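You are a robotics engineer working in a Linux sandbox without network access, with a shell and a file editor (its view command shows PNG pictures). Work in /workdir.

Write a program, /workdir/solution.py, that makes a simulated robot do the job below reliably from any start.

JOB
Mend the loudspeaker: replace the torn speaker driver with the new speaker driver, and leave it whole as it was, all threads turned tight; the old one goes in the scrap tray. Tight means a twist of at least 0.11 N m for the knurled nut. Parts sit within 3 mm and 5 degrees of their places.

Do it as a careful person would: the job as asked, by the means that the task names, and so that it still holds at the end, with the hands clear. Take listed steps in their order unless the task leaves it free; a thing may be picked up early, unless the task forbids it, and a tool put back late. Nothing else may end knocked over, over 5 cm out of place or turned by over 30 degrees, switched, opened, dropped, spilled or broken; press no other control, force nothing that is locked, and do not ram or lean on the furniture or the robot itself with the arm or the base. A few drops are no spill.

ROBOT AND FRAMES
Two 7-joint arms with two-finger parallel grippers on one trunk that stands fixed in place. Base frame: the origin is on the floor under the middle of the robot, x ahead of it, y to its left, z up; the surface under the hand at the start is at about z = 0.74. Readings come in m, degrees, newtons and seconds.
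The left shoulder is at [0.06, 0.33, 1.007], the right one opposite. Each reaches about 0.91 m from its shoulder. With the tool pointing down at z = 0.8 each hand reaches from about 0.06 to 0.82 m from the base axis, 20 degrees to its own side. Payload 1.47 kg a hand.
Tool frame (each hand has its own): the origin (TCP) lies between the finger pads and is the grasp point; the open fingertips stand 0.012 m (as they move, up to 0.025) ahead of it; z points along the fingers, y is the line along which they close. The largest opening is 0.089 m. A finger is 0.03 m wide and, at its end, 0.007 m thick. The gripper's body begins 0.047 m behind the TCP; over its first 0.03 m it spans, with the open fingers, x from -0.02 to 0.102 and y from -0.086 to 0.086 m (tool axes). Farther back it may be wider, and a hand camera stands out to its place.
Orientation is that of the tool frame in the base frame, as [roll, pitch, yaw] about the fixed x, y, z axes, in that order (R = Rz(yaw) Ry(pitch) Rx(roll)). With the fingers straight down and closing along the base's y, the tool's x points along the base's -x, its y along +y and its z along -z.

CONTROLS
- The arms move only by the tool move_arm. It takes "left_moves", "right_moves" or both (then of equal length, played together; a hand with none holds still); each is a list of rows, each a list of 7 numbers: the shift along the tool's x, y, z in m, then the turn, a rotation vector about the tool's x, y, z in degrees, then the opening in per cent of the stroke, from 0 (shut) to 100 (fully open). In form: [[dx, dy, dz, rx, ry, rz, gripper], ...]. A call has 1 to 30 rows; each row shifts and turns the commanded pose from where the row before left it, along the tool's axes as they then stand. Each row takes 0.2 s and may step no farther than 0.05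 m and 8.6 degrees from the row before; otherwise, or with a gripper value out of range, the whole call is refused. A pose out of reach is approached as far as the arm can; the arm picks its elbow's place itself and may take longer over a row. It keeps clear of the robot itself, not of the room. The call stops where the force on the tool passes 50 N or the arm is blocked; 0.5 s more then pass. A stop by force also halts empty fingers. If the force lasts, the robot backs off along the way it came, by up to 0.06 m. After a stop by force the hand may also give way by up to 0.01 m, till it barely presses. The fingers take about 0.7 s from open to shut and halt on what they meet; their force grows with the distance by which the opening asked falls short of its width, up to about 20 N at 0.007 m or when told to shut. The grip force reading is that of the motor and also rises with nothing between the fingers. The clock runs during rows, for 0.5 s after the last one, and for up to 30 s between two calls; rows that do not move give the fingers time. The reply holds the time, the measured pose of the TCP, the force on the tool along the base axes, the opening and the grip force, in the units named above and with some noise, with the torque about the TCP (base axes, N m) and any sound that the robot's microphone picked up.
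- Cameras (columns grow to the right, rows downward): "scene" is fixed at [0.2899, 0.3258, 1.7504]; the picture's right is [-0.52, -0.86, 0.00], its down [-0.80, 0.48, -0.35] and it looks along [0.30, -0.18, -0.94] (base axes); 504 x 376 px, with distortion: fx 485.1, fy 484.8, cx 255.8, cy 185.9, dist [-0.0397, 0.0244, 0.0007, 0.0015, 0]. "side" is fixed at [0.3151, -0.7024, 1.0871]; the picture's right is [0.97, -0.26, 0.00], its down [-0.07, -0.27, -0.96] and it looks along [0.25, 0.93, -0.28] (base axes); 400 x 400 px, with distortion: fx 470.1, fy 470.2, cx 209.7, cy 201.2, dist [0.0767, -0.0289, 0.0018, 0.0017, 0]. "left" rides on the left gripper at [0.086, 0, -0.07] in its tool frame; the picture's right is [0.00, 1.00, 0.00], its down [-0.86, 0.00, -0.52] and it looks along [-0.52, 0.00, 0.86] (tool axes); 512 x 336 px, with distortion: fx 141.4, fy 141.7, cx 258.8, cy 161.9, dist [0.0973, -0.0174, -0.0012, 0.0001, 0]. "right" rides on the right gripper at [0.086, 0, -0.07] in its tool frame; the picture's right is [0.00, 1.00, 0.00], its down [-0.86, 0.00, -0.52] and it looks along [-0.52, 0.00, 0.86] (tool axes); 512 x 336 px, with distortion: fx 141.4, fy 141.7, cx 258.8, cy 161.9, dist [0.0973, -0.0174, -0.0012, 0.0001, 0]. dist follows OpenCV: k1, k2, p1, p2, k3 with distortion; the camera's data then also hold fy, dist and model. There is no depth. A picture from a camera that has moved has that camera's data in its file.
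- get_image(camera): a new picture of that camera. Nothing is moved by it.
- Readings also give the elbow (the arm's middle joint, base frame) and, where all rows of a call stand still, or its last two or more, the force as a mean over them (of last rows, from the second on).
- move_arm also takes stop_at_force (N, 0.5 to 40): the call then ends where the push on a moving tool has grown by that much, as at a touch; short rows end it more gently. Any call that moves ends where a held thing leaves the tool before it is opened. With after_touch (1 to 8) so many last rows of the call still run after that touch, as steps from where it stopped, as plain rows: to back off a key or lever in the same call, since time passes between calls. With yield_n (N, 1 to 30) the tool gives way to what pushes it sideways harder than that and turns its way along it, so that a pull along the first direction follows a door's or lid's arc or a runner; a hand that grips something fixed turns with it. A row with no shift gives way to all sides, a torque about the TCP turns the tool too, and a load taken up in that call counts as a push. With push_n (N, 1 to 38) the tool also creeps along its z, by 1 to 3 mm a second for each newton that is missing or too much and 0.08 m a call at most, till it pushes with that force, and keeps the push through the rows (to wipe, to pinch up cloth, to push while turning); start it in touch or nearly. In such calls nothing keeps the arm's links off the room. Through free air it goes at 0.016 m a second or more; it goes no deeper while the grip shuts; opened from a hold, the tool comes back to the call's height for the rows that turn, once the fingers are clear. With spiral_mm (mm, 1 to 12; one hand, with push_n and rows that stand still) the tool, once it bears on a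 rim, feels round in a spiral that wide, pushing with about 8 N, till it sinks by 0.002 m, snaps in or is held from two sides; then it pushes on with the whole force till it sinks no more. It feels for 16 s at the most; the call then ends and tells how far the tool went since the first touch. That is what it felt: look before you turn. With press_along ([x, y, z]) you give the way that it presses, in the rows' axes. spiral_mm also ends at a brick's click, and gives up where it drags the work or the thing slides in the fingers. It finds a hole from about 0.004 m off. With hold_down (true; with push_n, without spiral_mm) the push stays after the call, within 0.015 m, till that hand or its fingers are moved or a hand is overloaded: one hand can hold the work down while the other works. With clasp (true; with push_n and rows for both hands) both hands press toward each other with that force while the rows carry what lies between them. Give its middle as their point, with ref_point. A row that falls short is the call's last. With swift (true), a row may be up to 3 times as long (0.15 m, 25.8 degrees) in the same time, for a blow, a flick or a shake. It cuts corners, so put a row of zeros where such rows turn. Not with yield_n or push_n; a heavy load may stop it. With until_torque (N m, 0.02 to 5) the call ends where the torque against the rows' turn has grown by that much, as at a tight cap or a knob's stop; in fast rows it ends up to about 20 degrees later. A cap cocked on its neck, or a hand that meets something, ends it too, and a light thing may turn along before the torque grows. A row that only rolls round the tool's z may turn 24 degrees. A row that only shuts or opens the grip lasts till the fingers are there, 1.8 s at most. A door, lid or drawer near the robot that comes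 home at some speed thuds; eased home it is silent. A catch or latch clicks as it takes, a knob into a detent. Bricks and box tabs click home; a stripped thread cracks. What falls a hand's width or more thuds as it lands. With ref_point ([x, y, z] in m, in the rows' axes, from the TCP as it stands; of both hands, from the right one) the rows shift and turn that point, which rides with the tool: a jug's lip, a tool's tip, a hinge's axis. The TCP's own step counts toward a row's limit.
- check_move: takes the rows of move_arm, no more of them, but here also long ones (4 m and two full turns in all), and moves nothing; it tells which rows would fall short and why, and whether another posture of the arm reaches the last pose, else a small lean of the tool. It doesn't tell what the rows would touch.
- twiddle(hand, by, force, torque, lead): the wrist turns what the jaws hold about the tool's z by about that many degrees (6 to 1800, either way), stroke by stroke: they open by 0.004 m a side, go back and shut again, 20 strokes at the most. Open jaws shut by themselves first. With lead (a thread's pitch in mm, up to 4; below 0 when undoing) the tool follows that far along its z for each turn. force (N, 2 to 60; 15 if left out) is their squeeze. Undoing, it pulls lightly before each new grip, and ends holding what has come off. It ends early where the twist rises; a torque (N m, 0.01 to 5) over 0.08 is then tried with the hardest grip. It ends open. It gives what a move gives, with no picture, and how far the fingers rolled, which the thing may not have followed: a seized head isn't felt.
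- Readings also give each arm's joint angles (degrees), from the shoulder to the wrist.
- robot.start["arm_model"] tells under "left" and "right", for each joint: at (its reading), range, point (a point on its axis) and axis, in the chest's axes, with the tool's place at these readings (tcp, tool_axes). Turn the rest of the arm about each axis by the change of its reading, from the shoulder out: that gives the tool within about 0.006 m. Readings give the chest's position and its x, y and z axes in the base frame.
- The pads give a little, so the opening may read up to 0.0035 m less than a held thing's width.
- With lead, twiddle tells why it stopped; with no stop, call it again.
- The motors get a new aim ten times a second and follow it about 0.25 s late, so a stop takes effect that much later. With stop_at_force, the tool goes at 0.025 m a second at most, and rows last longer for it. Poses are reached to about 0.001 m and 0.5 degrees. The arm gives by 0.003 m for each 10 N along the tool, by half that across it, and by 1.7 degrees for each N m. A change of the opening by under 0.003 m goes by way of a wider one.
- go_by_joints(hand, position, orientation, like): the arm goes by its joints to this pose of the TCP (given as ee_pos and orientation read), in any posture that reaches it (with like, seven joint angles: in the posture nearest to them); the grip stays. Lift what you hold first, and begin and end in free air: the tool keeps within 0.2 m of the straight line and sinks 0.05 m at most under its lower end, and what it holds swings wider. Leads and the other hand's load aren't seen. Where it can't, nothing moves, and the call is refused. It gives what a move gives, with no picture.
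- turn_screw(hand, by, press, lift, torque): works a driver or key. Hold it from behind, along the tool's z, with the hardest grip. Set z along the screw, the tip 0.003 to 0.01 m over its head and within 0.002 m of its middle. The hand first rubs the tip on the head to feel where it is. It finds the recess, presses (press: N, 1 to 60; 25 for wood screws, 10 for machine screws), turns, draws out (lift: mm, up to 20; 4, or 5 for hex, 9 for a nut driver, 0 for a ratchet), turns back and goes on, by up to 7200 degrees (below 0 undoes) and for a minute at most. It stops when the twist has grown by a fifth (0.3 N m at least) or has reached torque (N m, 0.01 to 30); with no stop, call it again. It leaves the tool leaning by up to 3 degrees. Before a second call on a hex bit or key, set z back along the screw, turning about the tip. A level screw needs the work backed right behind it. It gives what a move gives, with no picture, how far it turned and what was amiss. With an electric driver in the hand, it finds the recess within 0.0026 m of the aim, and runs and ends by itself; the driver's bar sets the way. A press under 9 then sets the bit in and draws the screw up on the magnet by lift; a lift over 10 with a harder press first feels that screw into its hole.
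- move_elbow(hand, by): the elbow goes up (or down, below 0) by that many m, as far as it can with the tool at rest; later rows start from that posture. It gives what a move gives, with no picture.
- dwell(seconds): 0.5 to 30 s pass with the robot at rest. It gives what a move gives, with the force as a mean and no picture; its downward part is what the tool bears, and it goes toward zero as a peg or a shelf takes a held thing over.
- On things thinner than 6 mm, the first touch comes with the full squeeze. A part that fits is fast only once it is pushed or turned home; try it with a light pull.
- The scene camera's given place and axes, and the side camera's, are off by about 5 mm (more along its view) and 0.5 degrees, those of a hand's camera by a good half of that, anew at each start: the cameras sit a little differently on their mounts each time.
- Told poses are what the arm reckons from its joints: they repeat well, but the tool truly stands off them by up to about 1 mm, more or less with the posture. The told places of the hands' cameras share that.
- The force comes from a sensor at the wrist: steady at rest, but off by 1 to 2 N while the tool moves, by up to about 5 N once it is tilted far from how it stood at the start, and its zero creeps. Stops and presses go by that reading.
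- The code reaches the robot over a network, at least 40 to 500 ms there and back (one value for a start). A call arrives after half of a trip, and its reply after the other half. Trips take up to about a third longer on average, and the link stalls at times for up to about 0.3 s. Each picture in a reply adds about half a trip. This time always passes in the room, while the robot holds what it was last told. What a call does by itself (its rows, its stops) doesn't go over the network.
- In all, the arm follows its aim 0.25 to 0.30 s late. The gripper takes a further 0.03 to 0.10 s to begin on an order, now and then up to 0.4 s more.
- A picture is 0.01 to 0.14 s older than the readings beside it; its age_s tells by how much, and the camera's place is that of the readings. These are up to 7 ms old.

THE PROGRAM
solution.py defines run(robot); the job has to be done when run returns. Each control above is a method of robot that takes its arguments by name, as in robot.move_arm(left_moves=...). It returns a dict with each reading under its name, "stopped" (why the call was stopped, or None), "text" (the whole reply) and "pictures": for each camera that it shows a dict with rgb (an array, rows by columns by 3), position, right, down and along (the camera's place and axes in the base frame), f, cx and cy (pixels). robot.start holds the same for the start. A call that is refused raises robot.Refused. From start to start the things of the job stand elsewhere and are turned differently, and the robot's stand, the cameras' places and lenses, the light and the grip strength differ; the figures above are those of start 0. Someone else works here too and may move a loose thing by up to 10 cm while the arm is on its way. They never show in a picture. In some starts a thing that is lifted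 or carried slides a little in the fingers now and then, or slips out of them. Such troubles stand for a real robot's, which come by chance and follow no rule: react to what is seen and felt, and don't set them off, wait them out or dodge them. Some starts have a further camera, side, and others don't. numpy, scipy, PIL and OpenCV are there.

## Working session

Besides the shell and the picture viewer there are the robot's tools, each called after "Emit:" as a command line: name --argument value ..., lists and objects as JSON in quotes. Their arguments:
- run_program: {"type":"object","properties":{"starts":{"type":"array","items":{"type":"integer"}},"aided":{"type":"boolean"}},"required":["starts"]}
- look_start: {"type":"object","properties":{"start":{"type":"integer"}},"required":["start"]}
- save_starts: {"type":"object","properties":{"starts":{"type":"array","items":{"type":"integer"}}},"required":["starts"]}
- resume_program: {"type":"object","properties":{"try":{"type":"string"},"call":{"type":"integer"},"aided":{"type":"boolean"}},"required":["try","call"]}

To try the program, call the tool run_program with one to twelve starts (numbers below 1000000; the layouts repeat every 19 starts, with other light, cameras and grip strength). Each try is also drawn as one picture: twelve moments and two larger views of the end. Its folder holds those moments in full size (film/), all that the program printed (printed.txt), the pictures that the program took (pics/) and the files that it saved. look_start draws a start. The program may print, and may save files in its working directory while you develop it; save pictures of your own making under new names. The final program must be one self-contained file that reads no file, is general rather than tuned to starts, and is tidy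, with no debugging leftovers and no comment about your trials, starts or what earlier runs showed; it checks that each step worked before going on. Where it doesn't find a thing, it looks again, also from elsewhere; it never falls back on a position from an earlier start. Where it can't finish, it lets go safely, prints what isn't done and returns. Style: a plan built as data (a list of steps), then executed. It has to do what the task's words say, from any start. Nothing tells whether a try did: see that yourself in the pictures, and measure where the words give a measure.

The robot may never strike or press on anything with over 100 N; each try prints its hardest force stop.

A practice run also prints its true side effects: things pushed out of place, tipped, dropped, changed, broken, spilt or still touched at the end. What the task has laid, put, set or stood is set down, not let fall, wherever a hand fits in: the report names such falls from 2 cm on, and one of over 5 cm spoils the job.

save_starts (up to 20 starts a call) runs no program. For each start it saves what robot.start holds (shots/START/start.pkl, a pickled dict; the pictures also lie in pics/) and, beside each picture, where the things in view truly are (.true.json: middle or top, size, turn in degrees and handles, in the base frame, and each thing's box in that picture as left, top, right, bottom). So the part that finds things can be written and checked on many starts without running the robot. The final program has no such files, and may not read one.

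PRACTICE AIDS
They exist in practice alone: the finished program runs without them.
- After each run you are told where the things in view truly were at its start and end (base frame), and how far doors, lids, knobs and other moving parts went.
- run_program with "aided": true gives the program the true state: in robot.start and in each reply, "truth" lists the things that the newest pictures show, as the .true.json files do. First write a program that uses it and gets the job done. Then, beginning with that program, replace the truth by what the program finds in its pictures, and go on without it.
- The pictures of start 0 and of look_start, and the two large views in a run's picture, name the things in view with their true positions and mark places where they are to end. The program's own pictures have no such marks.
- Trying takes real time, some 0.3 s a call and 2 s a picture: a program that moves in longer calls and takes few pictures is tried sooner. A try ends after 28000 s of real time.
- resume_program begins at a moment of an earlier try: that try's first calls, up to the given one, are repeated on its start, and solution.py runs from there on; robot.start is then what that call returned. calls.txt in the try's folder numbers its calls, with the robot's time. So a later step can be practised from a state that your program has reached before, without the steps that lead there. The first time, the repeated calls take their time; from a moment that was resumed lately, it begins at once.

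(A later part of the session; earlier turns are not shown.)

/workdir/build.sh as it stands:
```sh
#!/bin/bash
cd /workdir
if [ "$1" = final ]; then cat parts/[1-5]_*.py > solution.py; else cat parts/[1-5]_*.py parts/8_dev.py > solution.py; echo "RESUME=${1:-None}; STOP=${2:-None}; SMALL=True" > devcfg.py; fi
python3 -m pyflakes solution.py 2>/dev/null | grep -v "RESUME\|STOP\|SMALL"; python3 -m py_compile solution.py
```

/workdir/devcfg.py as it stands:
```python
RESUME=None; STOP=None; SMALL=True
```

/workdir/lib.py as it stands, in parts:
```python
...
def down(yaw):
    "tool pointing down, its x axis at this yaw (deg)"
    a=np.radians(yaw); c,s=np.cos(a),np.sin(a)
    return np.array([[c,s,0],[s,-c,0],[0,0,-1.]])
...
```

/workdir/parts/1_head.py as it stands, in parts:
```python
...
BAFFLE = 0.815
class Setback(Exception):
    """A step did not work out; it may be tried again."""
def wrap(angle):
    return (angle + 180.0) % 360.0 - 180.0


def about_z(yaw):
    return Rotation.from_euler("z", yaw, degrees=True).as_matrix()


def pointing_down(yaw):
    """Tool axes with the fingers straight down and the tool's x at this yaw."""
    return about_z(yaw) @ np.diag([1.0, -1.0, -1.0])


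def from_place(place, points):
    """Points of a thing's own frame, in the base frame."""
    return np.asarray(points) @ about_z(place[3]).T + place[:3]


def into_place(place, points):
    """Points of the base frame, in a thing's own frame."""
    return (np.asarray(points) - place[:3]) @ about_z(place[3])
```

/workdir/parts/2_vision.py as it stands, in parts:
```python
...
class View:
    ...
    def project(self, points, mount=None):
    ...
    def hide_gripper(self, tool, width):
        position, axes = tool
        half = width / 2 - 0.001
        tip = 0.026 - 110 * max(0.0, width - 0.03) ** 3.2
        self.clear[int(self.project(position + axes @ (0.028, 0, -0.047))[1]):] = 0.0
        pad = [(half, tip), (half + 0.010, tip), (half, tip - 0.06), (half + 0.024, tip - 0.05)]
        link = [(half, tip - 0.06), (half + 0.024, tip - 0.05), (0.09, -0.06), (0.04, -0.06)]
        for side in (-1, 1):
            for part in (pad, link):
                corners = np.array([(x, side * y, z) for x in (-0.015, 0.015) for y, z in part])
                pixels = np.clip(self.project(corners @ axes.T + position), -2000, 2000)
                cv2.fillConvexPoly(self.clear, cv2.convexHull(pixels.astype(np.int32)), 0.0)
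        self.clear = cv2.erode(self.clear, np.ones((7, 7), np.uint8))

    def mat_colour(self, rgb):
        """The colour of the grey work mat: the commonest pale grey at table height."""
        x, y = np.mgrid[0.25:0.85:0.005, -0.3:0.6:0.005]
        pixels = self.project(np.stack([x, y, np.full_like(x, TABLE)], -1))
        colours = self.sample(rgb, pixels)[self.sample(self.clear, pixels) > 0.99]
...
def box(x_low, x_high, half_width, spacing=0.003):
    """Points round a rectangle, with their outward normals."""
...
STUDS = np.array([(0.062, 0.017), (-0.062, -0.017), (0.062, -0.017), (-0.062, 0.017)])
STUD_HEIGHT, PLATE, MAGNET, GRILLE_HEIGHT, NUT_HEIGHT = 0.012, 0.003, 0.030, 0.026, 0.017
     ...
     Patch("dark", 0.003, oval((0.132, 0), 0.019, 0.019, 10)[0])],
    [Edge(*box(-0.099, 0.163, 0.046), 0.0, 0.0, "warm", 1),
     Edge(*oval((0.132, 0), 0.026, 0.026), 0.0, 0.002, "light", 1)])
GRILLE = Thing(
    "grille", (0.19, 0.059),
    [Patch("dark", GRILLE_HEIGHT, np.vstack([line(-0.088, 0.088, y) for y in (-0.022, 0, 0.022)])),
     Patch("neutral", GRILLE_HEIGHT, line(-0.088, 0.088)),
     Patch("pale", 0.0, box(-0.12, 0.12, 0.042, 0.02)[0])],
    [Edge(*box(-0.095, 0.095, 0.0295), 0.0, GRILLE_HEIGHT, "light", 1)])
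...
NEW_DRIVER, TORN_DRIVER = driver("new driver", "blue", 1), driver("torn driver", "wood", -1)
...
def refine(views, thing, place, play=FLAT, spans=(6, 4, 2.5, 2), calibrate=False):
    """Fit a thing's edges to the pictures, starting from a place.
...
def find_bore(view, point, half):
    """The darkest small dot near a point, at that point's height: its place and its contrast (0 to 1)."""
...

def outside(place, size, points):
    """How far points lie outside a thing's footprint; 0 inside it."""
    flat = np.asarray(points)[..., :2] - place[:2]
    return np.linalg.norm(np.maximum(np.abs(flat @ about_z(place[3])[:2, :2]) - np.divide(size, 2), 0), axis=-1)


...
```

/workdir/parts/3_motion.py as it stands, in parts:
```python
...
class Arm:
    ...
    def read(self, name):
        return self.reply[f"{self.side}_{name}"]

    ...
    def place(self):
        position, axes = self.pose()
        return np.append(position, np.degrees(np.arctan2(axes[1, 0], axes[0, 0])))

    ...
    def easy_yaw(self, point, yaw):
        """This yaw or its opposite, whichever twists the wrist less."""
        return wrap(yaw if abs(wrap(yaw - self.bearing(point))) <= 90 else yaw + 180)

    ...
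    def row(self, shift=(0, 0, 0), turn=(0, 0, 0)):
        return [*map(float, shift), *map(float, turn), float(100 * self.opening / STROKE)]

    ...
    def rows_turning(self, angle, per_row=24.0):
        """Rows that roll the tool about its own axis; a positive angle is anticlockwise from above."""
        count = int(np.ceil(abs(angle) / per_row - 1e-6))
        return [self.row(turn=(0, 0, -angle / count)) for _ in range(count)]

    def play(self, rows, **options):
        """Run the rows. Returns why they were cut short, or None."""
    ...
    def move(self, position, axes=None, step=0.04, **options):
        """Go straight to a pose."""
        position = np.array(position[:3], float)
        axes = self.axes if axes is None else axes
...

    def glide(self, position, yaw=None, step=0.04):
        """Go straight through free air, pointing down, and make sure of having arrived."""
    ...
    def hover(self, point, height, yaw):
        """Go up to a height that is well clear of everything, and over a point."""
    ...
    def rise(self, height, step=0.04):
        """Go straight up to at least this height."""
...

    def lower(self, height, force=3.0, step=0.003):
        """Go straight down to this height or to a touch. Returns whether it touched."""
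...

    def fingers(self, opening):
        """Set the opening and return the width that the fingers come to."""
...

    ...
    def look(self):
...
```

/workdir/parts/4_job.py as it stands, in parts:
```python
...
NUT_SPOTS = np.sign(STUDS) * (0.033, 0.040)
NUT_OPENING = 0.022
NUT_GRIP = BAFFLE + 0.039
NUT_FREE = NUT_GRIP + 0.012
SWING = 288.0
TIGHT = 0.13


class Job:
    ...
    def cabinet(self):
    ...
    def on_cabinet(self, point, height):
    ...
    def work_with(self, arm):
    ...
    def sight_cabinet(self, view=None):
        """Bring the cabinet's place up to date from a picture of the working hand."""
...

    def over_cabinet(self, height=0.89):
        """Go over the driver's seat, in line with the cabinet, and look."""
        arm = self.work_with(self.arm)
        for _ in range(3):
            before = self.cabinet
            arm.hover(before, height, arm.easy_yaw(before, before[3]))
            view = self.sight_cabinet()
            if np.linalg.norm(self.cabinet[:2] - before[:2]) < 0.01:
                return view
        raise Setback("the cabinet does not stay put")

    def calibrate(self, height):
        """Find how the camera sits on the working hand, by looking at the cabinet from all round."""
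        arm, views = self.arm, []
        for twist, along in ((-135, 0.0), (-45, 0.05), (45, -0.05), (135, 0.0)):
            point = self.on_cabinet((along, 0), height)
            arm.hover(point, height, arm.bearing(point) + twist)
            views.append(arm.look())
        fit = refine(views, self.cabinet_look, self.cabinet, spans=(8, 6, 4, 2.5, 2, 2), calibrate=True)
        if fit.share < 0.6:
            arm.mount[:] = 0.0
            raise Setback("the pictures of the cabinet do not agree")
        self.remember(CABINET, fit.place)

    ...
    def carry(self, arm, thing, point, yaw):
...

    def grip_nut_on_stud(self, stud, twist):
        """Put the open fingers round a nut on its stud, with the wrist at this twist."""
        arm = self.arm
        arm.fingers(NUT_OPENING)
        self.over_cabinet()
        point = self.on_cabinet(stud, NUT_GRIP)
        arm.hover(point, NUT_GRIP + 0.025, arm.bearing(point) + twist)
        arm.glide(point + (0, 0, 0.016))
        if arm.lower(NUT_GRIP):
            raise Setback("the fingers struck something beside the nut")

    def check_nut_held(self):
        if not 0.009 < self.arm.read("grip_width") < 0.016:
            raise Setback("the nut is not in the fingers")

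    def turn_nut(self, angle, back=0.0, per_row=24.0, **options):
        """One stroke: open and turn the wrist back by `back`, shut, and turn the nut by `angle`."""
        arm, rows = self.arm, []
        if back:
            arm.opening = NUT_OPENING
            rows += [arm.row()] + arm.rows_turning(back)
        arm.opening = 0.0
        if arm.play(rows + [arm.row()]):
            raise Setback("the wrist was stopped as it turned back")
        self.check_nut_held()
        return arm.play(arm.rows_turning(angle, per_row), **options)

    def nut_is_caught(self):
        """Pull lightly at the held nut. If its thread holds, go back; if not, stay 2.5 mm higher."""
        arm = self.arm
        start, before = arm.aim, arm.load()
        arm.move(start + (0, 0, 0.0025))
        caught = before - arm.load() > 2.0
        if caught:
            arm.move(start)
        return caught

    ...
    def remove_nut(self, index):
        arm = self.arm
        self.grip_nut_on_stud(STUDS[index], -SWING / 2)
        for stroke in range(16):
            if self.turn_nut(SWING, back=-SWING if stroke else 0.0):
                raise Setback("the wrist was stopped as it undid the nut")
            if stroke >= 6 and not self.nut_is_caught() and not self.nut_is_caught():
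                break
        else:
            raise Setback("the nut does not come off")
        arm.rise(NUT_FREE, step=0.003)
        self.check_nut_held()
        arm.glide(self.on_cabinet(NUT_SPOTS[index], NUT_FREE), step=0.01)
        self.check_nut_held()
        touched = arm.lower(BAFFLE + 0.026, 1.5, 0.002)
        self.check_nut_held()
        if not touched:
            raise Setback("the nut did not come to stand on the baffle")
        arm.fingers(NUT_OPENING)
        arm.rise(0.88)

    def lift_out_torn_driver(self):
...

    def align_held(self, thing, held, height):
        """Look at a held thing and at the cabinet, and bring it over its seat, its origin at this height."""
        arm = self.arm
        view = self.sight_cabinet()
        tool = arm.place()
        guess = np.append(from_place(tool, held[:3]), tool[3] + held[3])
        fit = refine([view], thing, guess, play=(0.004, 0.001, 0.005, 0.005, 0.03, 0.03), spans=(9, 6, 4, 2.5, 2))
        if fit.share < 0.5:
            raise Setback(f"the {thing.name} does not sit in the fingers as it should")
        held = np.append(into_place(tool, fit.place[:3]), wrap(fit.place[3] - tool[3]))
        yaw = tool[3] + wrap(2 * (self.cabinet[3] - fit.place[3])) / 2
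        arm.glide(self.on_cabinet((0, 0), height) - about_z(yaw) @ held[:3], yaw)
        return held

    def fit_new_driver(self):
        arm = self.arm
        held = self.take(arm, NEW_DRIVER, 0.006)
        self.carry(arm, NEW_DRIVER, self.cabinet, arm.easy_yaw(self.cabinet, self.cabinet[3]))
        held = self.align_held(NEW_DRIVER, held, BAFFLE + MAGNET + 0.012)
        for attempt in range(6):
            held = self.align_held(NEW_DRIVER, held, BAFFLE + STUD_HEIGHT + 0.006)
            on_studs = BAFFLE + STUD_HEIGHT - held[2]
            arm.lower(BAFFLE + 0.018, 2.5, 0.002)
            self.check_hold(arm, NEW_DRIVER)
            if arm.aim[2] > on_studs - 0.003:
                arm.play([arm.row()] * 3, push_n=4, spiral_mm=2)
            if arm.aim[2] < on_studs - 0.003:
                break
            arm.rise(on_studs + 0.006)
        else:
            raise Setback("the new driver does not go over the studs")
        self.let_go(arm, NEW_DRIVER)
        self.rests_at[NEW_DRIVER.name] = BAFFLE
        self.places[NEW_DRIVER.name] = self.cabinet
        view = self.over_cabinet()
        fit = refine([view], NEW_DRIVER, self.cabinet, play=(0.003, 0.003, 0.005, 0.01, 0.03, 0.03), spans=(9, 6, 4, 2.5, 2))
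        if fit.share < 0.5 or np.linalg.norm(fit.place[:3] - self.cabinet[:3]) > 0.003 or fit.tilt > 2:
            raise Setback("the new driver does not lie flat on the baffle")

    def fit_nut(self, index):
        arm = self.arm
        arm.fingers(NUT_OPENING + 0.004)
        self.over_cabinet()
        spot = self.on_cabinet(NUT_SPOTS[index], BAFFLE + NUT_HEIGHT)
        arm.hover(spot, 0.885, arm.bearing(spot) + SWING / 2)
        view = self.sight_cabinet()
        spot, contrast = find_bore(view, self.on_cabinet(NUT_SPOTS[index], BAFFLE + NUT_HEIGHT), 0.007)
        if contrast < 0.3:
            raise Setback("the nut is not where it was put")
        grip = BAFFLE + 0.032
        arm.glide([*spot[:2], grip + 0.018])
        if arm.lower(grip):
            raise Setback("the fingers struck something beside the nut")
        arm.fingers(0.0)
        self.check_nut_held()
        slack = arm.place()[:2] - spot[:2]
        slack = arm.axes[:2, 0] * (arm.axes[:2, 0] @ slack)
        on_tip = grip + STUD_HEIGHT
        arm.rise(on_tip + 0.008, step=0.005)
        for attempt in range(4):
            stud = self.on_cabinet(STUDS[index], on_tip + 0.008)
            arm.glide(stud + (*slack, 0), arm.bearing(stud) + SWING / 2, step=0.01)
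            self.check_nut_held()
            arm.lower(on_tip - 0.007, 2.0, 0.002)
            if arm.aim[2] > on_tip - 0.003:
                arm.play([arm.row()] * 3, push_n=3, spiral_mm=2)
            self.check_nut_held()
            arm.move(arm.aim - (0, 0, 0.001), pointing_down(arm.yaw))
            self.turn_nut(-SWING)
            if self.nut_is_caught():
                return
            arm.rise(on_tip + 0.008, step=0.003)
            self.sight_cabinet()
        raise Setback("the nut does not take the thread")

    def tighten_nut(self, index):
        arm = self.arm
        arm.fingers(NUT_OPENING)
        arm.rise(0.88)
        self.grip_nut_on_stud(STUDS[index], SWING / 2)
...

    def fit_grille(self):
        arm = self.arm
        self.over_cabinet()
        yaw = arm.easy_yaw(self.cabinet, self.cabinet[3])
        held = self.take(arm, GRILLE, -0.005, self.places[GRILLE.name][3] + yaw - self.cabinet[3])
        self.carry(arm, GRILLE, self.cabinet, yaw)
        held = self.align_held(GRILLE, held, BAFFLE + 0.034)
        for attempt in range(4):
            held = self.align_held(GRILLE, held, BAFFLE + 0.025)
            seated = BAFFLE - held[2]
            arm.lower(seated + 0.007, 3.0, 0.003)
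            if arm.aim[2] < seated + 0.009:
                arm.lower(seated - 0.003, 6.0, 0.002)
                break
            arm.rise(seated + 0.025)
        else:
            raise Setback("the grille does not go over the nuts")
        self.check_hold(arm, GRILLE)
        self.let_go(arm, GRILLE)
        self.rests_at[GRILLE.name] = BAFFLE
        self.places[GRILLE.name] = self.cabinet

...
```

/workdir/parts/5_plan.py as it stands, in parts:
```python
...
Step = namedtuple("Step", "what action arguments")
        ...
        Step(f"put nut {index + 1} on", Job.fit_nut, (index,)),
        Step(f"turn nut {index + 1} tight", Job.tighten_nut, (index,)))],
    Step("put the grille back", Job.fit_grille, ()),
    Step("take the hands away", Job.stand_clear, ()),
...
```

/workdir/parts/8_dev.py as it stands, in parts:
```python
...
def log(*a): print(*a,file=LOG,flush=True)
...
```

```bash
cd /workdir && python3 - <<'E'
s=open('parts/2_vision.py').read()
s=s.replace('''                corners = np.array([(x, side * y, z) for x in (-0.015, 0.015) for y, z in part])
                pixels = np.clip(self.project(corners @ axes.T + position), -2000, 2000)
                cv2.fillConvexPoly(self.clear, cv2.convexHull(pixels.astype(np.int32)), 0.0)
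        self.clear = cv2.erode(self.clear, np.ones((7, 7), np.uint8))
''','''                corners = np.array([(x, side * y, z) for x in (-0.015, 0.015) for y, z in part])
                self.hide(corners @ axes.T + position)

    def hide(self, corners):
        """Disregard the part of the picture that a solid with these corners covers."""
        outline = cv2.convexHull(np.clip(self.project(corners), -2000, 2000).astype(np.int32))
        cv2.fillConvexPoly(self.clear, outline, 0.0)
        cv2.polylines(self.clear, [outline], True, 0.0, 6)
''')
s=s.replace("self.clear[int(self.project(position + axes @ (0.028, 0, -0.047))[1]):] = 0.0","self.clear[int(self.project(position + axes @ (0.028, 0, -0.047))[1]) - 3:] = 0.0")
s=s.replace("box(-0.099, 0.163, 0.046)","box(-0.099, 0.1635, 0.0457)")
s=s.replace('''def outside(place, size, points):''','''def corners_of(thing, place):
    """Points that span a thing's outline."""
    return from_place(place, [(*point, height) for edge in thing.edges for point in edge.points
                              for height in (edge.bottom, edge.top)])


def outside(place, size, points):''')
open('parts/2_vision.py','w').write(s)

s=open('parts/4_job.py').read()
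a=s.index("    def align_held("); b=s.index("    def fit_new_driver")
s=s[:a]+'''    def sight_held(self, thing, held):
        """Measure how a thing sits in the fingers. Returns that, and the picture with the thing left out."""
        view, tool = self.arm.look(), self.arm.place()
        guess = np.append(from_place(tool, held[:3]), tool[3] + held[3])
        fit = refine([view], thing, guess, play=IN_HAND, spans=(9, 6, 4, 2.5, 2))
        if fit.share < 0.5:
            raise Setback(f"the {thing.name} does not sit in the fingers as it should")
        view.hide(corners_of(thing, fit.place))
        return np.append(into_place(tool, fit.place[:3]), wrap(fit.place[3] - tool[3])), view

    def bring_over_seat(self, held, height):
        """Line a held thing up with its seat on the cabinet, its origin at this height."""
        arm = self.arm
        yaw = arm.yaw + wrap(2 * (self.cabinet[3] - held[3] - arm.yaw)) / 2
        arm.glide(self.on_cabinet((0, 0), height) - about_z(yaw) @ held[:3], yaw)

    def carry_to_cabinet(self, thing, held):
        """Carry a thing to beside the cabinet, from where both can be seen, and look."""
        arm = self.arm
        beside = min((self.on_cabinet((0, y), BAFFLE) for y in (-0.11, 0.11)), key=arm.distance)
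        self.carry(arm, thing, beside, arm.easy_yaw(self.cabinet, self.cabinet[3]))
        held, view = self.sight_held(thing, held)
        self.sight_cabinet(view)
        self.carry(arm, thing, self.cabinet, arm.easy_yaw(self.cabinet, self.cabinet[3]))
        return held

'''+s[b:]
s=s.replace('''        self.carry(arm, NEW_DRIVER, self.cabinet, arm.easy_yaw(self.cabinet, self.cabinet[3]))
        held = self.align_held(NEW_DRIVER, held, BAFFLE + MAGNET + 0.012)
        for attempt in range(6):
            held = self.align_held(NEW_DRIVER, held, BAFFLE + STUD_HEIGHT + 0.006)
''','''        held = self.carry_to_cabinet(NEW_DRIVER, held)
        self.bring_over_seat(held, BAFFLE + MAGNET + 0.012)
        for attempt in range(6):
            for height in (STUD_HEIGHT + 0.008, STUD_HEIGHT + 0.004):
                held, view = self.sight_held(NEW_DRIVER, held)
                self.sight_cabinet(view)
                self.bring_over_seat(held, BAFFLE + height)
''')
s=s.replace('''        self.carry(arm, GRILLE, self.cabinet, yaw)
        held = self.align_held(GRILLE, held, BAFFLE + 0.034)
        for attempt in range(4):
            held = self.align_held(GRILLE, held, BAFFLE + 0.025)
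''','''        held = self.carry_to_cabinet(GRILLE, held)
        for attempt in range(4):
            held, _ = self.sight_held(GRILLE, held)
            self.bring_over_seat(held, BAFFLE + 0.028)
''')
s=s.replace("TIGHT = 0.13\n","TIGHT = 0.13\nIN_HAND = (0.004, 0.001, 0.005, 0.005, 0.03, 0.03)\n")
open('parts/4_job.py','w').write(s)
E
./build.sh "('016_start5',8)"
```

```text
(no output)
```

Emit:
resume_program --try "016_start5" --call 281 --aided true

```text
start 5: the program crashed; ended at 915 s after 145 calls; force stops 0; side effects: speaker new is still touched; picture: runs/017_start5/film.png
truly, at the start (base frame, m): loudspeaker cabinet middle [0.583, 0.189, 0.783], turned -102.0 degrees; new speaker driver middle [0.552, 0.443, 0.765], turned -76.0 degrees; speaker grille middle [0.59, 0.22, 0.828], turned -102.0 degrees; speaker scrap top [0.522, -0.099, 0.744], turned -129.0 degrees; scrap tray middle [0.522, -0.099, 0.754], turned -129.0 degrees; spares tray middle [0.531, 0.489, 0.747], turned -85.0 degrees; screen cloth middle [0.809, -0.122, 0.753], its own corners [[0.691, -0.226, 0.741], [0.902, -0.226, 0.741], [0.919, -0.029, 0.744], [0.701, -0.024, 0.742]], 43% lying open; loudspeaker leaflet middle [0.825, 0.339, 0.873], turned -100.0 degrees; red loom middle [0.62, -0.336, 0.743]; pilot bulb middle [0.6, 0.71, 0.765], turned -90.0 degrees
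truly, at the end (base frame, m): loudspeaker cabinet middle [0.583, 0.19, 0.783], turned -102.0 degrees; new speaker driver middle [0.59, 0.221, 0.806], turned -102.0 degrees; knurled nut middle [0.586, 0.285, 0.826], turned -159.0 degrees; knurled nut middle [0.636, 0.246, 0.823], turned -48.0 degrees; knurled nut middle [0.544, 0.199, 0.823], turned 29.0 degrees; knurled nut middle [0.594, 0.157, 0.826], turned -104.0 degrees; speaker grille middle [0.41, 0.257, 0.753], turned -100.0 degrees; torn speaker driver middle [0.523, -0.098, 0.765], turned 51.0 degrees; speaker scrap top [0.522, -0.099, 0.744], turned -129.0 degrees; loudspeaker leaflet middle [0.825, 0.339, 0.873], turned -100.0 degrees; spares tray middle [0.531, 0.489, 0.747], turned -85.0 degrees; scrap tray middle [0.522, -0.099, 0.754], turned -129.0 degrees; screen cloth middle [0.809, -0.122, 0.753], its own corners [[0.691, -0.226, 0.741], [0.902, -0.226, 0.741], [0.919, -0.029, 0.744], [0.701, -0.024, 0.742]], 43% lying open
Traceback (most recent call last):
  File "solution.py", line 1158, in run
    note_truth(robot.start); _run(Spy(robot))
                             ~~~~^^^^^^^^^^^^
  File "solution.py", line 1087, in run
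    step.action(job, *step.arguments)
    ~~~~~~~~~~~^^^^^^^^^^^^^^^^^^^^^^
  File "solution.py", line 1152, in action
    try: return step.action(job,*a)
                ~~~~~~~~~~~^^^^^^^^
  File "solution.py", line 994, in fit_nut
    raise Setback("the fingers struck something beside the nut")
<run_path>.Setback: the fingers struck something beside the nut
```

```bash
cd /workdir && cat > lg.sh <<'E'
#!/bin/bash
# lg.sh run from to [grep -v pattern]
sed -n "${2:-1},${3:-9999}p" runs/$1/log.txt | sed -E -e 's/<(action|fit_new_driver|fit_nut|tighten_nut|remove_nut|fit_grille)//g' -e "s/\{'stop_at_force': ([0-9.]+)\}/sf\1/" -e "s/\{'until_torque': ([0-9.]+)\}/ut\1/" -e 's/(PIC [0-9]+ [a-z]+ [^ ]+) .*/\1/' -e 's/  +/ /g' -e 's/\[-?1(79|80)\.[0-9], -?0\.[0-4], /[/' -e 's/, /,/g' | grep -v "${4:-zzzz}" | cut -c1-190
E
chmod +x lg.sh; ./lg.sh 017_start5 1 200 "rise<hover\|glide<hover\|load<"
```

```text
===== 8 put the new driver in after call 281
282 609.5 l fingers<take [0.5231,-0.0983,0.8473] [-129.2] F [-0.24,0.11,-0.08] w 0.0763 0.1 
286 617.4 l travel<hover<spot [0.5457,0.4485,0.9214] [-76.1] F [-0.1,-0.1,-0.2] w 0.0763 0.2 
287 PIC 1 left glance<spot<take
 search new driver [ 0.5545 0.4429 0.772 -76. ] 0.99
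 refine new driver [ 0.5534 0.4447 0.772 -76.0606] tilt 0.0 share 0.97 n 217
290 PIC 2 left glance<take
 search new driver [ 0.5534 0.4417 0.772 -76. ] 0.97
 refine new driver [ 0.5535 0.4443 0.772 -76.1396] tilt 0.0 share 0.77 n 173
291 623.7 l glide<take [0.5538,0.4451,0.8248] [103.8] F [-0.3,-0.1,-0.1] w 0.0763 0.0 
292 626.3 l lower<take sf4.0 [0.5536,0.4439,0.7893] [103.8] F [-0.3,-0.1,-0.1] w 0.0763 0.0 
293 628.3 l fingers<take [0.5533,0.444,0.7894] [103.8] F [-0.21,0.04,0.13] w 0.0521 28.0 
294 630.1 l rise<take [0.5536,0.4443,0.8044] [103.8] F [-0.2,0.1,-1.6] w 0.0521 28.1 
295 631.6 l rise<carry<carry_to_cabinet [0.5526,0.4441,0.9109] [103.8] F [-0.2,0.1,-1.8] w 0.0521 28.0 
298 PIC 3 left sight_held<carry_to_cabinet
 refine new driver [ 0.4844 0.2465 0.8964 -102.7855] tilt 0.1 share 0.88 n 133
 refine cabinet [ 0.5916 0.222 0.815 -101.751 ] tilt 0.0 share 0.95 n 201
300 638.5 l glide<bring_over_seat [0.5896,0.2215,0.8712] [78.6] F [-0.4,0.1,-1.5] w 0.0521 27.9 
301 PIC 4 left sight_held
 refine new driver [ 0.5914 0.2223 0.8578 -101.5686] tilt 0.6 share 0.91 n 134
 refine cabinet [ 0.5915 0.2227 0.815 -101.9445] tilt 0.0 share 0.97 n 121
302 640.3 l glide<bring_over_seat [0.5893,0.222,0.8482] [78.1] F [-0.1,0.2,-1.4] w 0.0521 27.5 
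303 PIC 5 left sight_held
 refine new driver [ 0.5901 0.2227 0.8336 -102.2011] tilt 0.1 share 0.85 n 124
 refine cabinet [ 0.5916 0.2229 0.815 -101.8854] tilt 0.0 share 0.80 n 148
304 642.1 l glide<bring_over_seat [0.5903,0.2221,0.8454] [78.1] F [-0.5,0.1,-1.2] w 0.0521 27.8 
305 644.1 l lower sf2.5 [0.5902,0.2222,0.8383] [78.1] F [-0.3,0.1,-0.1] w 0.0521 28.1 row 6 TOUCH 
306 645.5 l fingers<let_go [0.5903,0.2223,0.8383] [78.1] F [-0.33,0.1,0.07] w 0.0679 0.1 
307 646.9 l rise<let_go [0.5904,0.2226,0.8882] [78.1] F [-0.4,0.0,-0.2] w 0.0679 0.1 
309 PIC 6 left sight_cabinet<over_cabinet
 refine cabinet [ 0.5911 0.2224 0.815 -102.0234] tilt 0.0 share 0.95 n 340
 refine new driver [ 0.591 0.2227 0.8151 -102.1333] tilt 0.7 share 0.91 n 203
===== 9 put nut 1 on after call 309
310 650.2 l fingers [0.5906,0.2226,0.891] [78.6] F [-0.23,0.16,-0.08] w 0.0264 0.0 
311 PIC 7 left sight_cabinet<over_cabinet
 refine cabinet [ 0.5911 0.2226 0.815 -102.1853] tilt 0.0 share 0.93 n 223
314 PIC 8 left sight_cabinet
 refine cabinet [ 0.591 0.2227 0.815 -102.0005] tilt 0.0 share 0.94 n 327
 find_bore [0.6239 0.1844 0.832 ] 0.67 off [0.5979 2.3834]
315 655.5 l glide [0.6236,0.1846,0.8663] [129.4] F [-0.2,0.3,0.1] w 0.0264 0.1 
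316 657.8 l lower sf3.0 [0.6234,0.1847,0.8471] [129.4] F [-0.4,0.2,0.1] w 0.0264 0.1 
317 659.4 l fingers [0.6235,0.1847,0.8475] [129.4] F [-0.24,0.2,0.12] w 0.0127 27.7 
318 661.1 l rise [0.6233,0.1844,0.868] [129.4] F [-0.2,0.4,-0.1] w 0.0127 28.1 
319 662.9 l glide [0.5943,0.1584,0.8675] [126.2] F [-0.2,0.2,-0.2] w 0.0127 27.4 
320 665.1 l lower sf2.0 [0.5945,0.1583,0.8585] [126.2] F [-0.2,-0.4,0.0] w 0.0127 27.7 row 7 TOUCH 
321 672.7 l fit_nut {'push_n': 3} [0.5937,0.1575,0.8547] [126.2] F [-0.59,0.37,2.73] w 0.0127 27.4 row 3 it sank and bears again,or is held from two sides ['the left tool went since the firs
322 673.9 l fit_nut [0.5937,0.1575,0.8547] [126.2] F [-0.8,0.4,2.5] w 0.0127 27.7 
323 675.0 l turn_nut [0.5937,0.1575,0.8547] [126.2] F [-0.71,0.32,2.53] w 0.0127 27.9 
324 678.5 l turn_nut [0.5936,0.1574,0.8539] [-161.6] F [-2.1,-0.1,0.8] w 0.0127 28.0 
326 681.1 l nut_is_caught [0.5936,0.1574,0.8539] [-161.7] F [-1.5,-0.9,-4.1] w 0.0127 27.7 
328 683.7 l nut_is_caught [0.5935,0.1573,0.8539] [-161.7] F [-4.0,0.0,-1.3] w 0.0127 27.9 
===== 10 turn nut 1 tight after call 328
329 685.9 l fingers [0.5936,0.1574,0.854] [-161.7] F [-0.46,0.04,-0.35] w 0.0223 0.1 
330 687.0 l rise [0.5933,0.158,0.8806] [-161.7] F [0.0,0.2,-0.2] w 0.0223 0.0 
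331 688.2 l fingers<grip_nut_on_stud [0.5939,0.1578,0.8808] [-161.7] F [-0.11,0.14,-0.09] w 0.0223 0.1 
335 694.8 l travel<hover<over_cabinet [0.5908,0.2229,0.8907] [78.1] F [-0.2,0.1,-0.1] w 0.0223 0.1 
336 PIC 9 left sight_cabinet<over_cabinet<grip_nut_on_stud
 refine cabinet [ 0.5913 0.2225 0.815 -102.1443] tilt 0.0 share 0.94 n 216
339 699.4 l glide<grip_nut_on_stud [0.5951,0.1581,0.8706] [126.3] F [-0.1,0.2,0.2] w 0.0223 0.0 
340 701.6 l lower<grip_nut_on_stud sf3.0 [0.5945,0.1584,0.854] [126.3] F [0.0,0.3,0.0] w 0.0223 0.0 
341 702.9 l turn_nut [0.5941,0.1576,0.8543] [126.3] F [-1.59,-0.44,0.31] w 0.0139 28.1 
342 707.0 l turn_nut ut0.06 [0.5937,0.1574,0.8533] [-161.9] F [-1.5,-2.5,0.1] w 0.0139 27.8 
343 711.7 l turn_nut [0.5943,0.1573,0.8547] [126.0] F [-2.5,-1.2,0.4] w 0.0136 28.5 
344 715.5 l turn_nut ut0.06 [0.5933,0.1574,0.8537] [-162.4] F [-3.3,-2.0,0.2] w 0.0133 28.2 
345 720.0 l turn_nut [0.5935,0.1581,0.8548] [126.1] F [-2.7,0.0,0.8] w 0.0139 27.9 
346 724.1 l turn_nut ut0.06 [0.5944,0.1575,0.8539] [-161.9] F [-2.5,-1.0,0.1] w 0.0133 28.3 
347 728.7 l turn_nut [0.5936,0.1577,0.8548] [126.3] F [-2.3,-0.7,0.6] w 0.0139 27.9 
348 732.1 l turn_nut ut0.06 [0.5934,0.1569,0.854] [-162.1] F [-2.8,-2.2,0.2] w 0.0139 28.4 
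349 736.6 l turn_nut [0.5939,0.1579,0.8543] [126.3] F [-1.9,-1.4,0.1] w 0.0133 28.1 
350 740.3 l turn_nut ut0.06 [0.5934,0.1574,0.8534] [-162.3] F [-3.2,-1.9,0.0] w 0.0133 27.4 
351 745.5 l turn_nut [0.5938,0.1576,0.8544] [126.1] F [-3.0,-0.4,1.0] w 0.0139 27.5 
352 748.8 l turn_nut ut0.06 [0.5932,0.1572,0.8537] [-162.1] F [-3.2,-2.1,0.2] w 0.0139 27.6 
353 753.7 l turn_nut [0.5939,0.1575,0.855] [126.3] F [-2.7,-0.6,0.5] w 0.0136 27.9 
354 756.2 l turn_nut ut0.06 [0.5947,0.1572,0.8547] [-15.8] F [-0.5,-0.1,0.0] w 0.0127 27.3 row 8 the torque grew by the amount asked 
355 759.5 l turn_nut [0.5947,0.1564,0.855] [125.9] F [-0.8,-1.5,0.0] w 0.0136 28.1 
356 763.8 l turn_nut [0.5951,0.1569,0.8549] [-8.6] F [-0.1,-0.2,0.3] w 0.0139 27.9 
357 767.0 l turn_nut [0.5944,0.1568,0.8547] [126.1] F [-1.7,-1.0,0.0] w 0.0139 28.2 
358 770.3 l turn_nut ut0.13 [0.5941,0.1573,0.8545] [94.8] F [-1.4,0.3,0.3] w 0.0133 27.9 row 10 the torque grew by the amount asked 
359 772.0 l fingers [0.5941,0.1572,0.8545] [94.9] F [-0.42,0.22,0.07] w 0.0223 0.0 
360 773.1 l rise [0.5938,0.1573,0.8807] [94.9] F [-0.4,0.4,0.0] w 0.0223 0.2 
===== 11 put nut 2 on after call 360
361 774.3 l fingers [0.5942,0.1573,0.8812] [94.9] F [-0.05,0.08,-0.03] w 0.0264 0.1 
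365 779.3 l travel<hover<over_cabinet [0.5913,0.2228,0.8913] [78.0] F [-0.1,0.2,0.0] w 0.0264 0.0 
366 PIC 10 left sight_cabinet<over_cabinet
 refine cabinet [ 0.5912 0.2227 0.815 -101.9349] tilt 0.0 share 0.94 n 226
369 PIC 11 left sight_cabinet
 refine cabinet [ 0.5913 0.2226 0.815 -101.8876] tilt 0.0 share 0.87 n 221
 find_bore [0.5594 0.2653 0.832 ] 0.68 off [0.3498 2.17 ]
370 784.5 l glide [0.559,0.2651,0.8662] [136.3] F [0.2,0.0,0.1] w 0.0264 0.2 
371 786.8 l lower sf3.0 [0.559,0.2652,0.8477] [136.3] F [0.0,0.3,0.0] w 0.0264 0.1 
372 788.1 l fingers [0.5589,0.2653,0.8477] [136.3] F [-0.11,0.2,0.25] w 0.0139 27.9 
373 789.8 l rise [0.5595,0.2656,0.8681] [136.3] F [-0.1,0.1,0.2] w 0.0139 28.0 
374 791.6 l glide [0.5875,0.287,0.8673] [139.3] F [-0.2,0.2,0.0] w 0.0139 27.7 
375 793.9 l lower sf2.0 [0.5874,0.2864,0.8589] [139.2] F [-0.3,-0.2,0.3] w 0.0139 27.7 row 7 TOUCH 
376 801.6 l fit_nut {'push_n': 3} [0.5864,0.2858,0.8547] [-179.7,-0.5,139.3] F [-0.67,0.83,2.9] w 0.0139 28.1 row 3 it sank and bears again,or is held from two sides ['the left tool went sin
377 802.7 l fit_nut [0.5861,0.286,0.8547] [139.3] F [-0.6,0.5,2.4] w 0.0139 27.9 
378 803.8 l turn_nut [0.5861,0.286,0.8547] [139.4] F [-0.81,0.46,2.75] w 0.0139 27.7 
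379 807.1 l turn_nut [0.5859,0.2855,0.854] [-148.8] F [-1.0,-2.4,1.0] w 0.0139 28.5 
381 809.8 l nut_is_caught [0.5859,0.2854,0.854] [-148.5] F [-1.0,-1.7,-3.4] w 0.0139 28.1 
383 812.5 l nut_is_caught [0.5859,0.2854,0.854] [-148.4] F [-4.2,-1.3,-0.1] w 0.0139 28.3 
===== 12 turn nut 2 tight after call 383
384 814.7 l fingers [0.5861,0.2855,0.8542] [-148.4] F [-0.38,-0.11,0.04] w 0.022 0.1 
385 815.9 l rise [0.5855,0.2859,0.8807] [-148.4] F [-0.2,0.4,0.0] w 0.022 0.1 
386 817.0 l fingers<grip_nut_on_stud [0.5859,0.2857,0.8809] [-148.4] F [-0.02,0.0,0.2] w 0.022 0.0 
390 823.6 l travel<hover<over_cabinet [0.5913,0.223,0.8914] [78.2] F [-0.3,0.1,0.2] w 0.022 0.1 
391 PIC 12 left sight_cabinet<over_cabinet<grip_nut_on_stud
 refine cabinet [ 0.5913 0.2226 0.815 -102.1127] tilt 0.0 share 0.97 n 223
394 828.1 l glide<grip_nut_on_stud [0.5877,0.2868,0.871] [139.1] F [0.0,0.1,0.2] w 0.022 0.2 
395 830.3 l lower<grip_nut_on_stud sf3.0 [0.5879,0.2867,0.8546] [139.1] F [-0.1,0.0,0.3] w 0.022 0.1 
396 831.6 l turn_nut [0.5873,0.2853,0.8544] [139.1] F [-1.57,-1.28,0.39] w 0.0133 27.9 
397 835.3 l turn_nut ut0.06 [0.5867,0.286,0.8536] [-149.0] F [-2.7,-1.1,0.0] w 0.0133 27.6 
398 839.8 l turn_nut [0.5868,0.2856,0.8546] [139.5] F [-1.8,-2.0,0.4] w 0.0139 27.9 
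399 844.4 l turn_nut ut0.06 [0.5867,0.2861,0.8539] [-149.0] F [-2.3,-2.6,0.4] w 0.0136 27.6 
400 849.2 l turn_nut [0.5871,0.2854,0.8544] [139.3] F [-1.6,-2.1,0.2] w 0.0136 27.8 
401 852.5 l turn_nut ut0.06 [0.5872,0.286,0.8536] [-149.2] F [-2.6,-0.6,0.0] w 0.0133 27.9 
402 857.3 l turn_nut [0.5872,0.2853,0.8545] [139.2] F [-1.2,-2.6,0.2] w 0.0139 28.2 
403 861.6 l turn_nut ut0.06 [0.586,0.2855,0.8538] [-148.6] F [-4.0,-2.7,0.2] w 0.0127 28.3 
404 866.5 l turn_nut [0.5866,0.2859,0.8547] [139.2] F [-2.6,-1.1,0.7] w 0.0139 28.4 
405 870.4 l turn_nut ut0.06 [0.5863,0.2857,0.8537] [-148.8] F [-3.5,-2.0,0.1] w 0.0139 28.2 
406 875.4 l turn_nut [0.5872,0.2854,0.8546] [139.5] F [-2.2,-2.0,0.9] w 0.0133 27.8 
407 878.7 l turn_nut ut0.06 [0.5872,0.2861,0.854] [-148.9] F [-2.6,-1.1,0.2] w 0.0133 27.6 
408 883.5 l turn_nut [0.587,0.2856,0.8542] [139.5] F [-2.2,-1.5,0.5] w 0.0139 27.9 
409 886.0 l turn_nut ut0.06 [0.5876,0.2857,0.854] [-11.7] F [-0.7,-1.1,0.0] w 0.0127 27.5 row 7 the torque grew by the amount asked 
410 889.6 l turn_nut [0.587,0.2854,0.8533] [139.3] F [-0.3,-1.0,0.2] w 0.0139 27.8 
411 894.0 l turn_nut [0.5877,0.286,0.8535] [4.1] F [-0.9,0.9,0.1] w 0.0133 28.2 
412 897.3 l turn_nut [0.5873,0.2854,0.8538] [139.5] F [-2.3,-1.5,0.8] w 0.0133 27.8 
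413 898.9 l turn_nut ut0.13 [0.5869,0.2856,0.8538] [132.4] F [-1.1,-0.3,0.2] w 0.0127 28.1 row 4 the torque grew by the amount asked 
414 900.2 l fingers [0.587,0.2856,0.8539] [132.4] F [-0.23,0.16,0.19] w 0.0223 0.1 
415 901.4 l rise [0.587,0.2854,0.8818] [132.4] F [-0.2,0.0,0.1] w 0.0223 0.1 
===== 13 put nut 3 on after call 415
416 902.5 l fingers [0.5869,0.2855,0.8813] [132.4] F [0.05,-0.09,0.08] w 0.0264 0.1 
420 907.5 l travel<hover<over_cabinet [0.5913,0.222,0.8909] [78.0] F [-0.1,0.0,0.0] w 0.0264 0.0 
421 PIC 13 left sight_cabinet<over_cabinet
 refine cabinet [ 0.5911 0.2228 0.815 -102.1453] tilt 0.0 share 0.94 n 229
424 PIC 14 left sight_cabinet
 refine cabinet [ 0.5915 0.2229 0.815 -101.8965] tilt 0.0 share 0.98 n 237
 find_bore [0.5454 0.2011 0.832 ] 0.67 off [-0.2354 2.2346]
425 912.7 l glide [0.5453,0.201,0.8663] [129.1] F [-0.2,-0.1,0.1] w 0.0264 0.0 
426 915.0 l lower sf3.0 [0.5455,0.2008,0.8537] [129.1] F [-0.5,-0.2,0.8] w 0.0264 0.1 row 7 TOUCH 
!!!!! Setback('the fingers struck something beside the nut')
```

```bash
cd /workdir && python3 - <<'E'
s=open('parts/4_job.py').read()
a=s.index("    def over_cabinet("); b=s.index("    def calibrate(")
s=s[:a]+'''    def over_cabinet(self, point=(0, 0), yaw=None, height=0.885):
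        """Go over a point of the cabinet, in line with it unless a yaw is given, and look."""
        arm = self.work_with(self.arm)
        for _ in range(3):
            before = self.on_cabinet(point, height)
            arm.hover(before, height, arm.easy_yaw(before, self.cabinet[3]) if yaw is None else yaw)
            view = self.sight_cabinet()
            if np.linalg.norm(self.on_cabinet(point, height) - before) < 0.01:
                return view
        raise Setback("the cabinet does not stay put")

'''+s[b:]
a=s.index("    def grip_nut_on_stud("); b=s.index("    def check_nut_held(")
s=s[:a]+'''    def crosswise(self, point):
        """The yaw at which the fingers close along the cabinet and the wrist has most room to screw down."""
        bearing = self.arm.bearing(self.on_cabinet(point, BAFFLE))
        return bearing + SWING / 2 - (bearing + SWING / 2 - self.cabinet[3] - 90) % 180

    def straddle_nut(self, stud, twist):
        """Put the open fingers round a nut on its stud, with the wrist at this twist."""
        arm = self.arm
        arm.fingers(NUT_OPENING)
        self.over_cabinet(stud, arm.bearing(self.on_cabinet(stud, BAFFLE)) + twist)
        arm.glide(self.on_cabinet(stud, NUT_GRIP + 0.016))
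        if arm.lower(NUT_GRIP):
            raise Setback("the fingers struck something beside the nut")

    def release_nut(self):
        self.arm.fingers(NUT_OPENING)
        self.arm.rise(0.88)

'''+s[b:]
a=s.index("    def turn_nut("); b=s.index("    def nut_is_caught(")
s=s[:a]+'''    def turn_nut(self, angle, regrip=True, per_row=24.0, **options):
        """One stroke: take a new grip with the wrist wound back, then turn the nut as far as asked or possible."""
        arm, rows = self.arm, []
        start, twist = -np.sign(angle) * SWING / 2, wrap(arm.yaw - arm.bearing(arm.aim))
        if regrip and abs(start - twist) > 5:
            arm.opening = NUT_OPENING
            rows, twist = [arm.row()] + arm.rows_turning(start - twist), start
        arm.opening = 0.0
        if arm.play(rows + [arm.row()]):
            raise Setback("the wrist was stopped as it turned back")
        self.check_nut_held()
        angle = np.clip(twist + angle, -SWING / 2, SWING / 2) - twist
        stopped = arm.play(arm.rows_turning(angle, per_row), **options)
        if stopped and "torque" not in stopped:
            raise Setback("the wrist was stopped as it turned the nut")
        return bool(stopped)

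'''+s[b:]
s=s.replace('''        self.grip_nut_on_stud(STUDS[index], -SWING / 2)
        for stroke in range(16):
            if self.turn_nut(SWING, back=-SWING if stroke else 0.0):
                raise Setback("the wrist was stopped as it undid the nut")
''','''        self.straddle_nut(STUDS[index], -SWING / 2)
        for stroke in range(16):
            self.turn_nut(SWING)
''')
s=s.replace("arm.glide(self.on_cabinet(NUT_SPOTS[index], NUT_FREE), step=0.01)","arm.glide(self.on_cabinet(NUT_SPOTS[index], NUT_FREE), self.crosswise(NUT_SPOTS[index]), step=0.01)")
s=s.replace('''            raise Setback("the nut did not come to stand on the baffle")
        arm.fingers(NUT_OPENING)
        arm.rise(0.88)
''','''            raise Setback("the nut did not come to stand on the baffle")
        self.release_nut()
''')
a=s.index("    def fit_nut("); b=s.index("    def fit_grille(")
s=s[:a]+'''    def fit_nut(self, index):
        arm, stud = self.arm, STUDS[index]
        arm.fingers(NUT_OPENING + 0.004)
        view = self.over_cabinet(NUT_SPOTS[index], self.crosswise(NUT_SPOTS[index]))
        spot, contrast = find_bore(view, self.on_cabinet(NUT_SPOTS[index], BAFFLE + NUT_HEIGHT), 0.007)
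        if contrast < 0.3:
            raise Setback("the nut is not where it was put")
        grip = BAFFLE + 0.032
        arm.glide([*spot[:2], grip + 0.018])
        if arm.lower(grip):
            raise Setback("the fingers struck something beside the nut")
        arm.fingers(0.0)
        self.check_nut_held()
        on_tip = grip + STUD_HEIGHT
        arm.rise(on_tip + 0.008, step=0.005)
        for attempt in range(4):
            arm.glide(self.on_cabinet(stud, on_tip + 0.008), self.crosswise(stud), step=0.01)
            self.check_nut_held()
            arm.lower(on_tip - 0.007, 2.0, 0.002)
            if arm.aim[2] > on_tip - 0.003:
                arm.play([arm.row()] * 3, push_n=3, spiral_mm=2 + attempt / 2)
            self.check_nut_held()
            arm.move(arm.aim - (0, 0, 0.001), pointing_down(arm.yaw))
            self.turn_nut(-SWING, regrip=False)
            if self.nut_is_caught():
                break
            arm.rise(on_tip + 0.008, step=0.003)
            self.sight_cabinet()
        else:
            raise Setback("the nut does not take the thread")
        self.release_nut()

    def run_nut_down(self, index):
        self.straddle_nut(STUDS[index], SWING / 2)
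        if not any(self.turn_nut(-SWING, until_torque=SNUG) for _ in range(14)):
            raise Setback("the nut does not come down on the driver")
        self.release_nut()

    def tighten_nut(self, index):
        self.straddle_nut(STUDS[index], SWING / 2)
        for _ in range(4):
            self.turn_nut(-135, per_row=8)
            if self.turn_nut(-90, per_row=4, until_torque=TIGHT):
                return self.release_nut()
        raise Setback("the nut does not come tight")

'''+s[b:]
s=s.replace("TIGHT = 0.13\n","SNUG, TIGHT = 0.06, 0.13\n")
s=s.replace("        self.over_cabinet()\n        self.calibrate(0.89)","        self.over_cabinet()\n        self.calibrate(0.89)")
open('parts/4_job.py','w').write(s)
s=open('parts/5_plan.py').read()
s=s.replace('''        Step(f"turn nut {index + 1} tight", Job.tighten_nut, (index,)))],
''','''        Step(f"screw nut {index + 1} down", Job.run_nut_down, (index,)))],
    *[Step(f"turn nut {index + 1} tight", Job.tighten_nut, (index,)) for index in range(4)],
''')
open('parts/5_plan.py','w').write(s)
E
./build.sh "('017_start5',13)"
```

```text
(no output)
```

Emit:
resume_program --try "017_start5" --call 415 --aided true

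```text
start 5: the program ran to its end; ended at 1285 s after 189 calls; force stops 0; side effects: none; picture: runs/018_start5/film.png
truly, at the start (base frame, m): loudspeaker cabinet middle [0.583, 0.189, 0.783], turned -102.0 degrees; new speaker driver middle [0.552, 0.443, 0.765], turned -76.0 degrees; speaker grille middle [0.59, 0.22, 0.828], turned -102.0 degrees; speaker scrap top [0.522, -0.099, 0.744], turned -129.0 degrees; scrap tray middle [0.522, -0.099, 0.754], turned -129.0 degrees; spares tray middle [0.531, 0.489, 0.747], turned -85.0 degrees; screen cloth middle [0.809, -0.122, 0.753], its own corners [[0.691, -0.226, 0.741], [0.902, -0.226, 0.741], [0.919, -0.029, 0.744], [0.701, -0.024, 0.742]], 43% lying open; loudspeaker leaflet middle [0.825, 0.339, 0.873], turned -100.0 degrees; red loom middle [0.62, -0.336, 0.743]; pilot bulb middle [0.6, 0.71, 0.765], turned -90.0 degrees
truly, at the end (base frame, m): loudspeaker cabinet middle [0.583, 0.19, 0.783], turned -102.0 degrees; new speaker driver middle [0.59, 0.222, 0.806], turned -102.0 degrees; knurled nut middle [0.586, 0.285, 0.826], turned -161.0 degrees; knurled nut middle [0.619, 0.278, 0.826], turned -77.0 degrees; knurled nut middle [0.56, 0.164, 0.826], turned -4.0 degrees; knurled nut middle [0.594, 0.157, 0.826], turned -106.0 degrees; speaker grille middle [0.59, 0.221, 0.828], turned -102.0 degrees; torn speaker driver middle [0.523, -0.098, 0.765], turned 51.0 degrees; speaker scrap top [0.522, -0.099, 0.744], turned -129.0 degrees; spares tray middle [0.531, 0.489, 0.747], turned -85.0 degrees
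```

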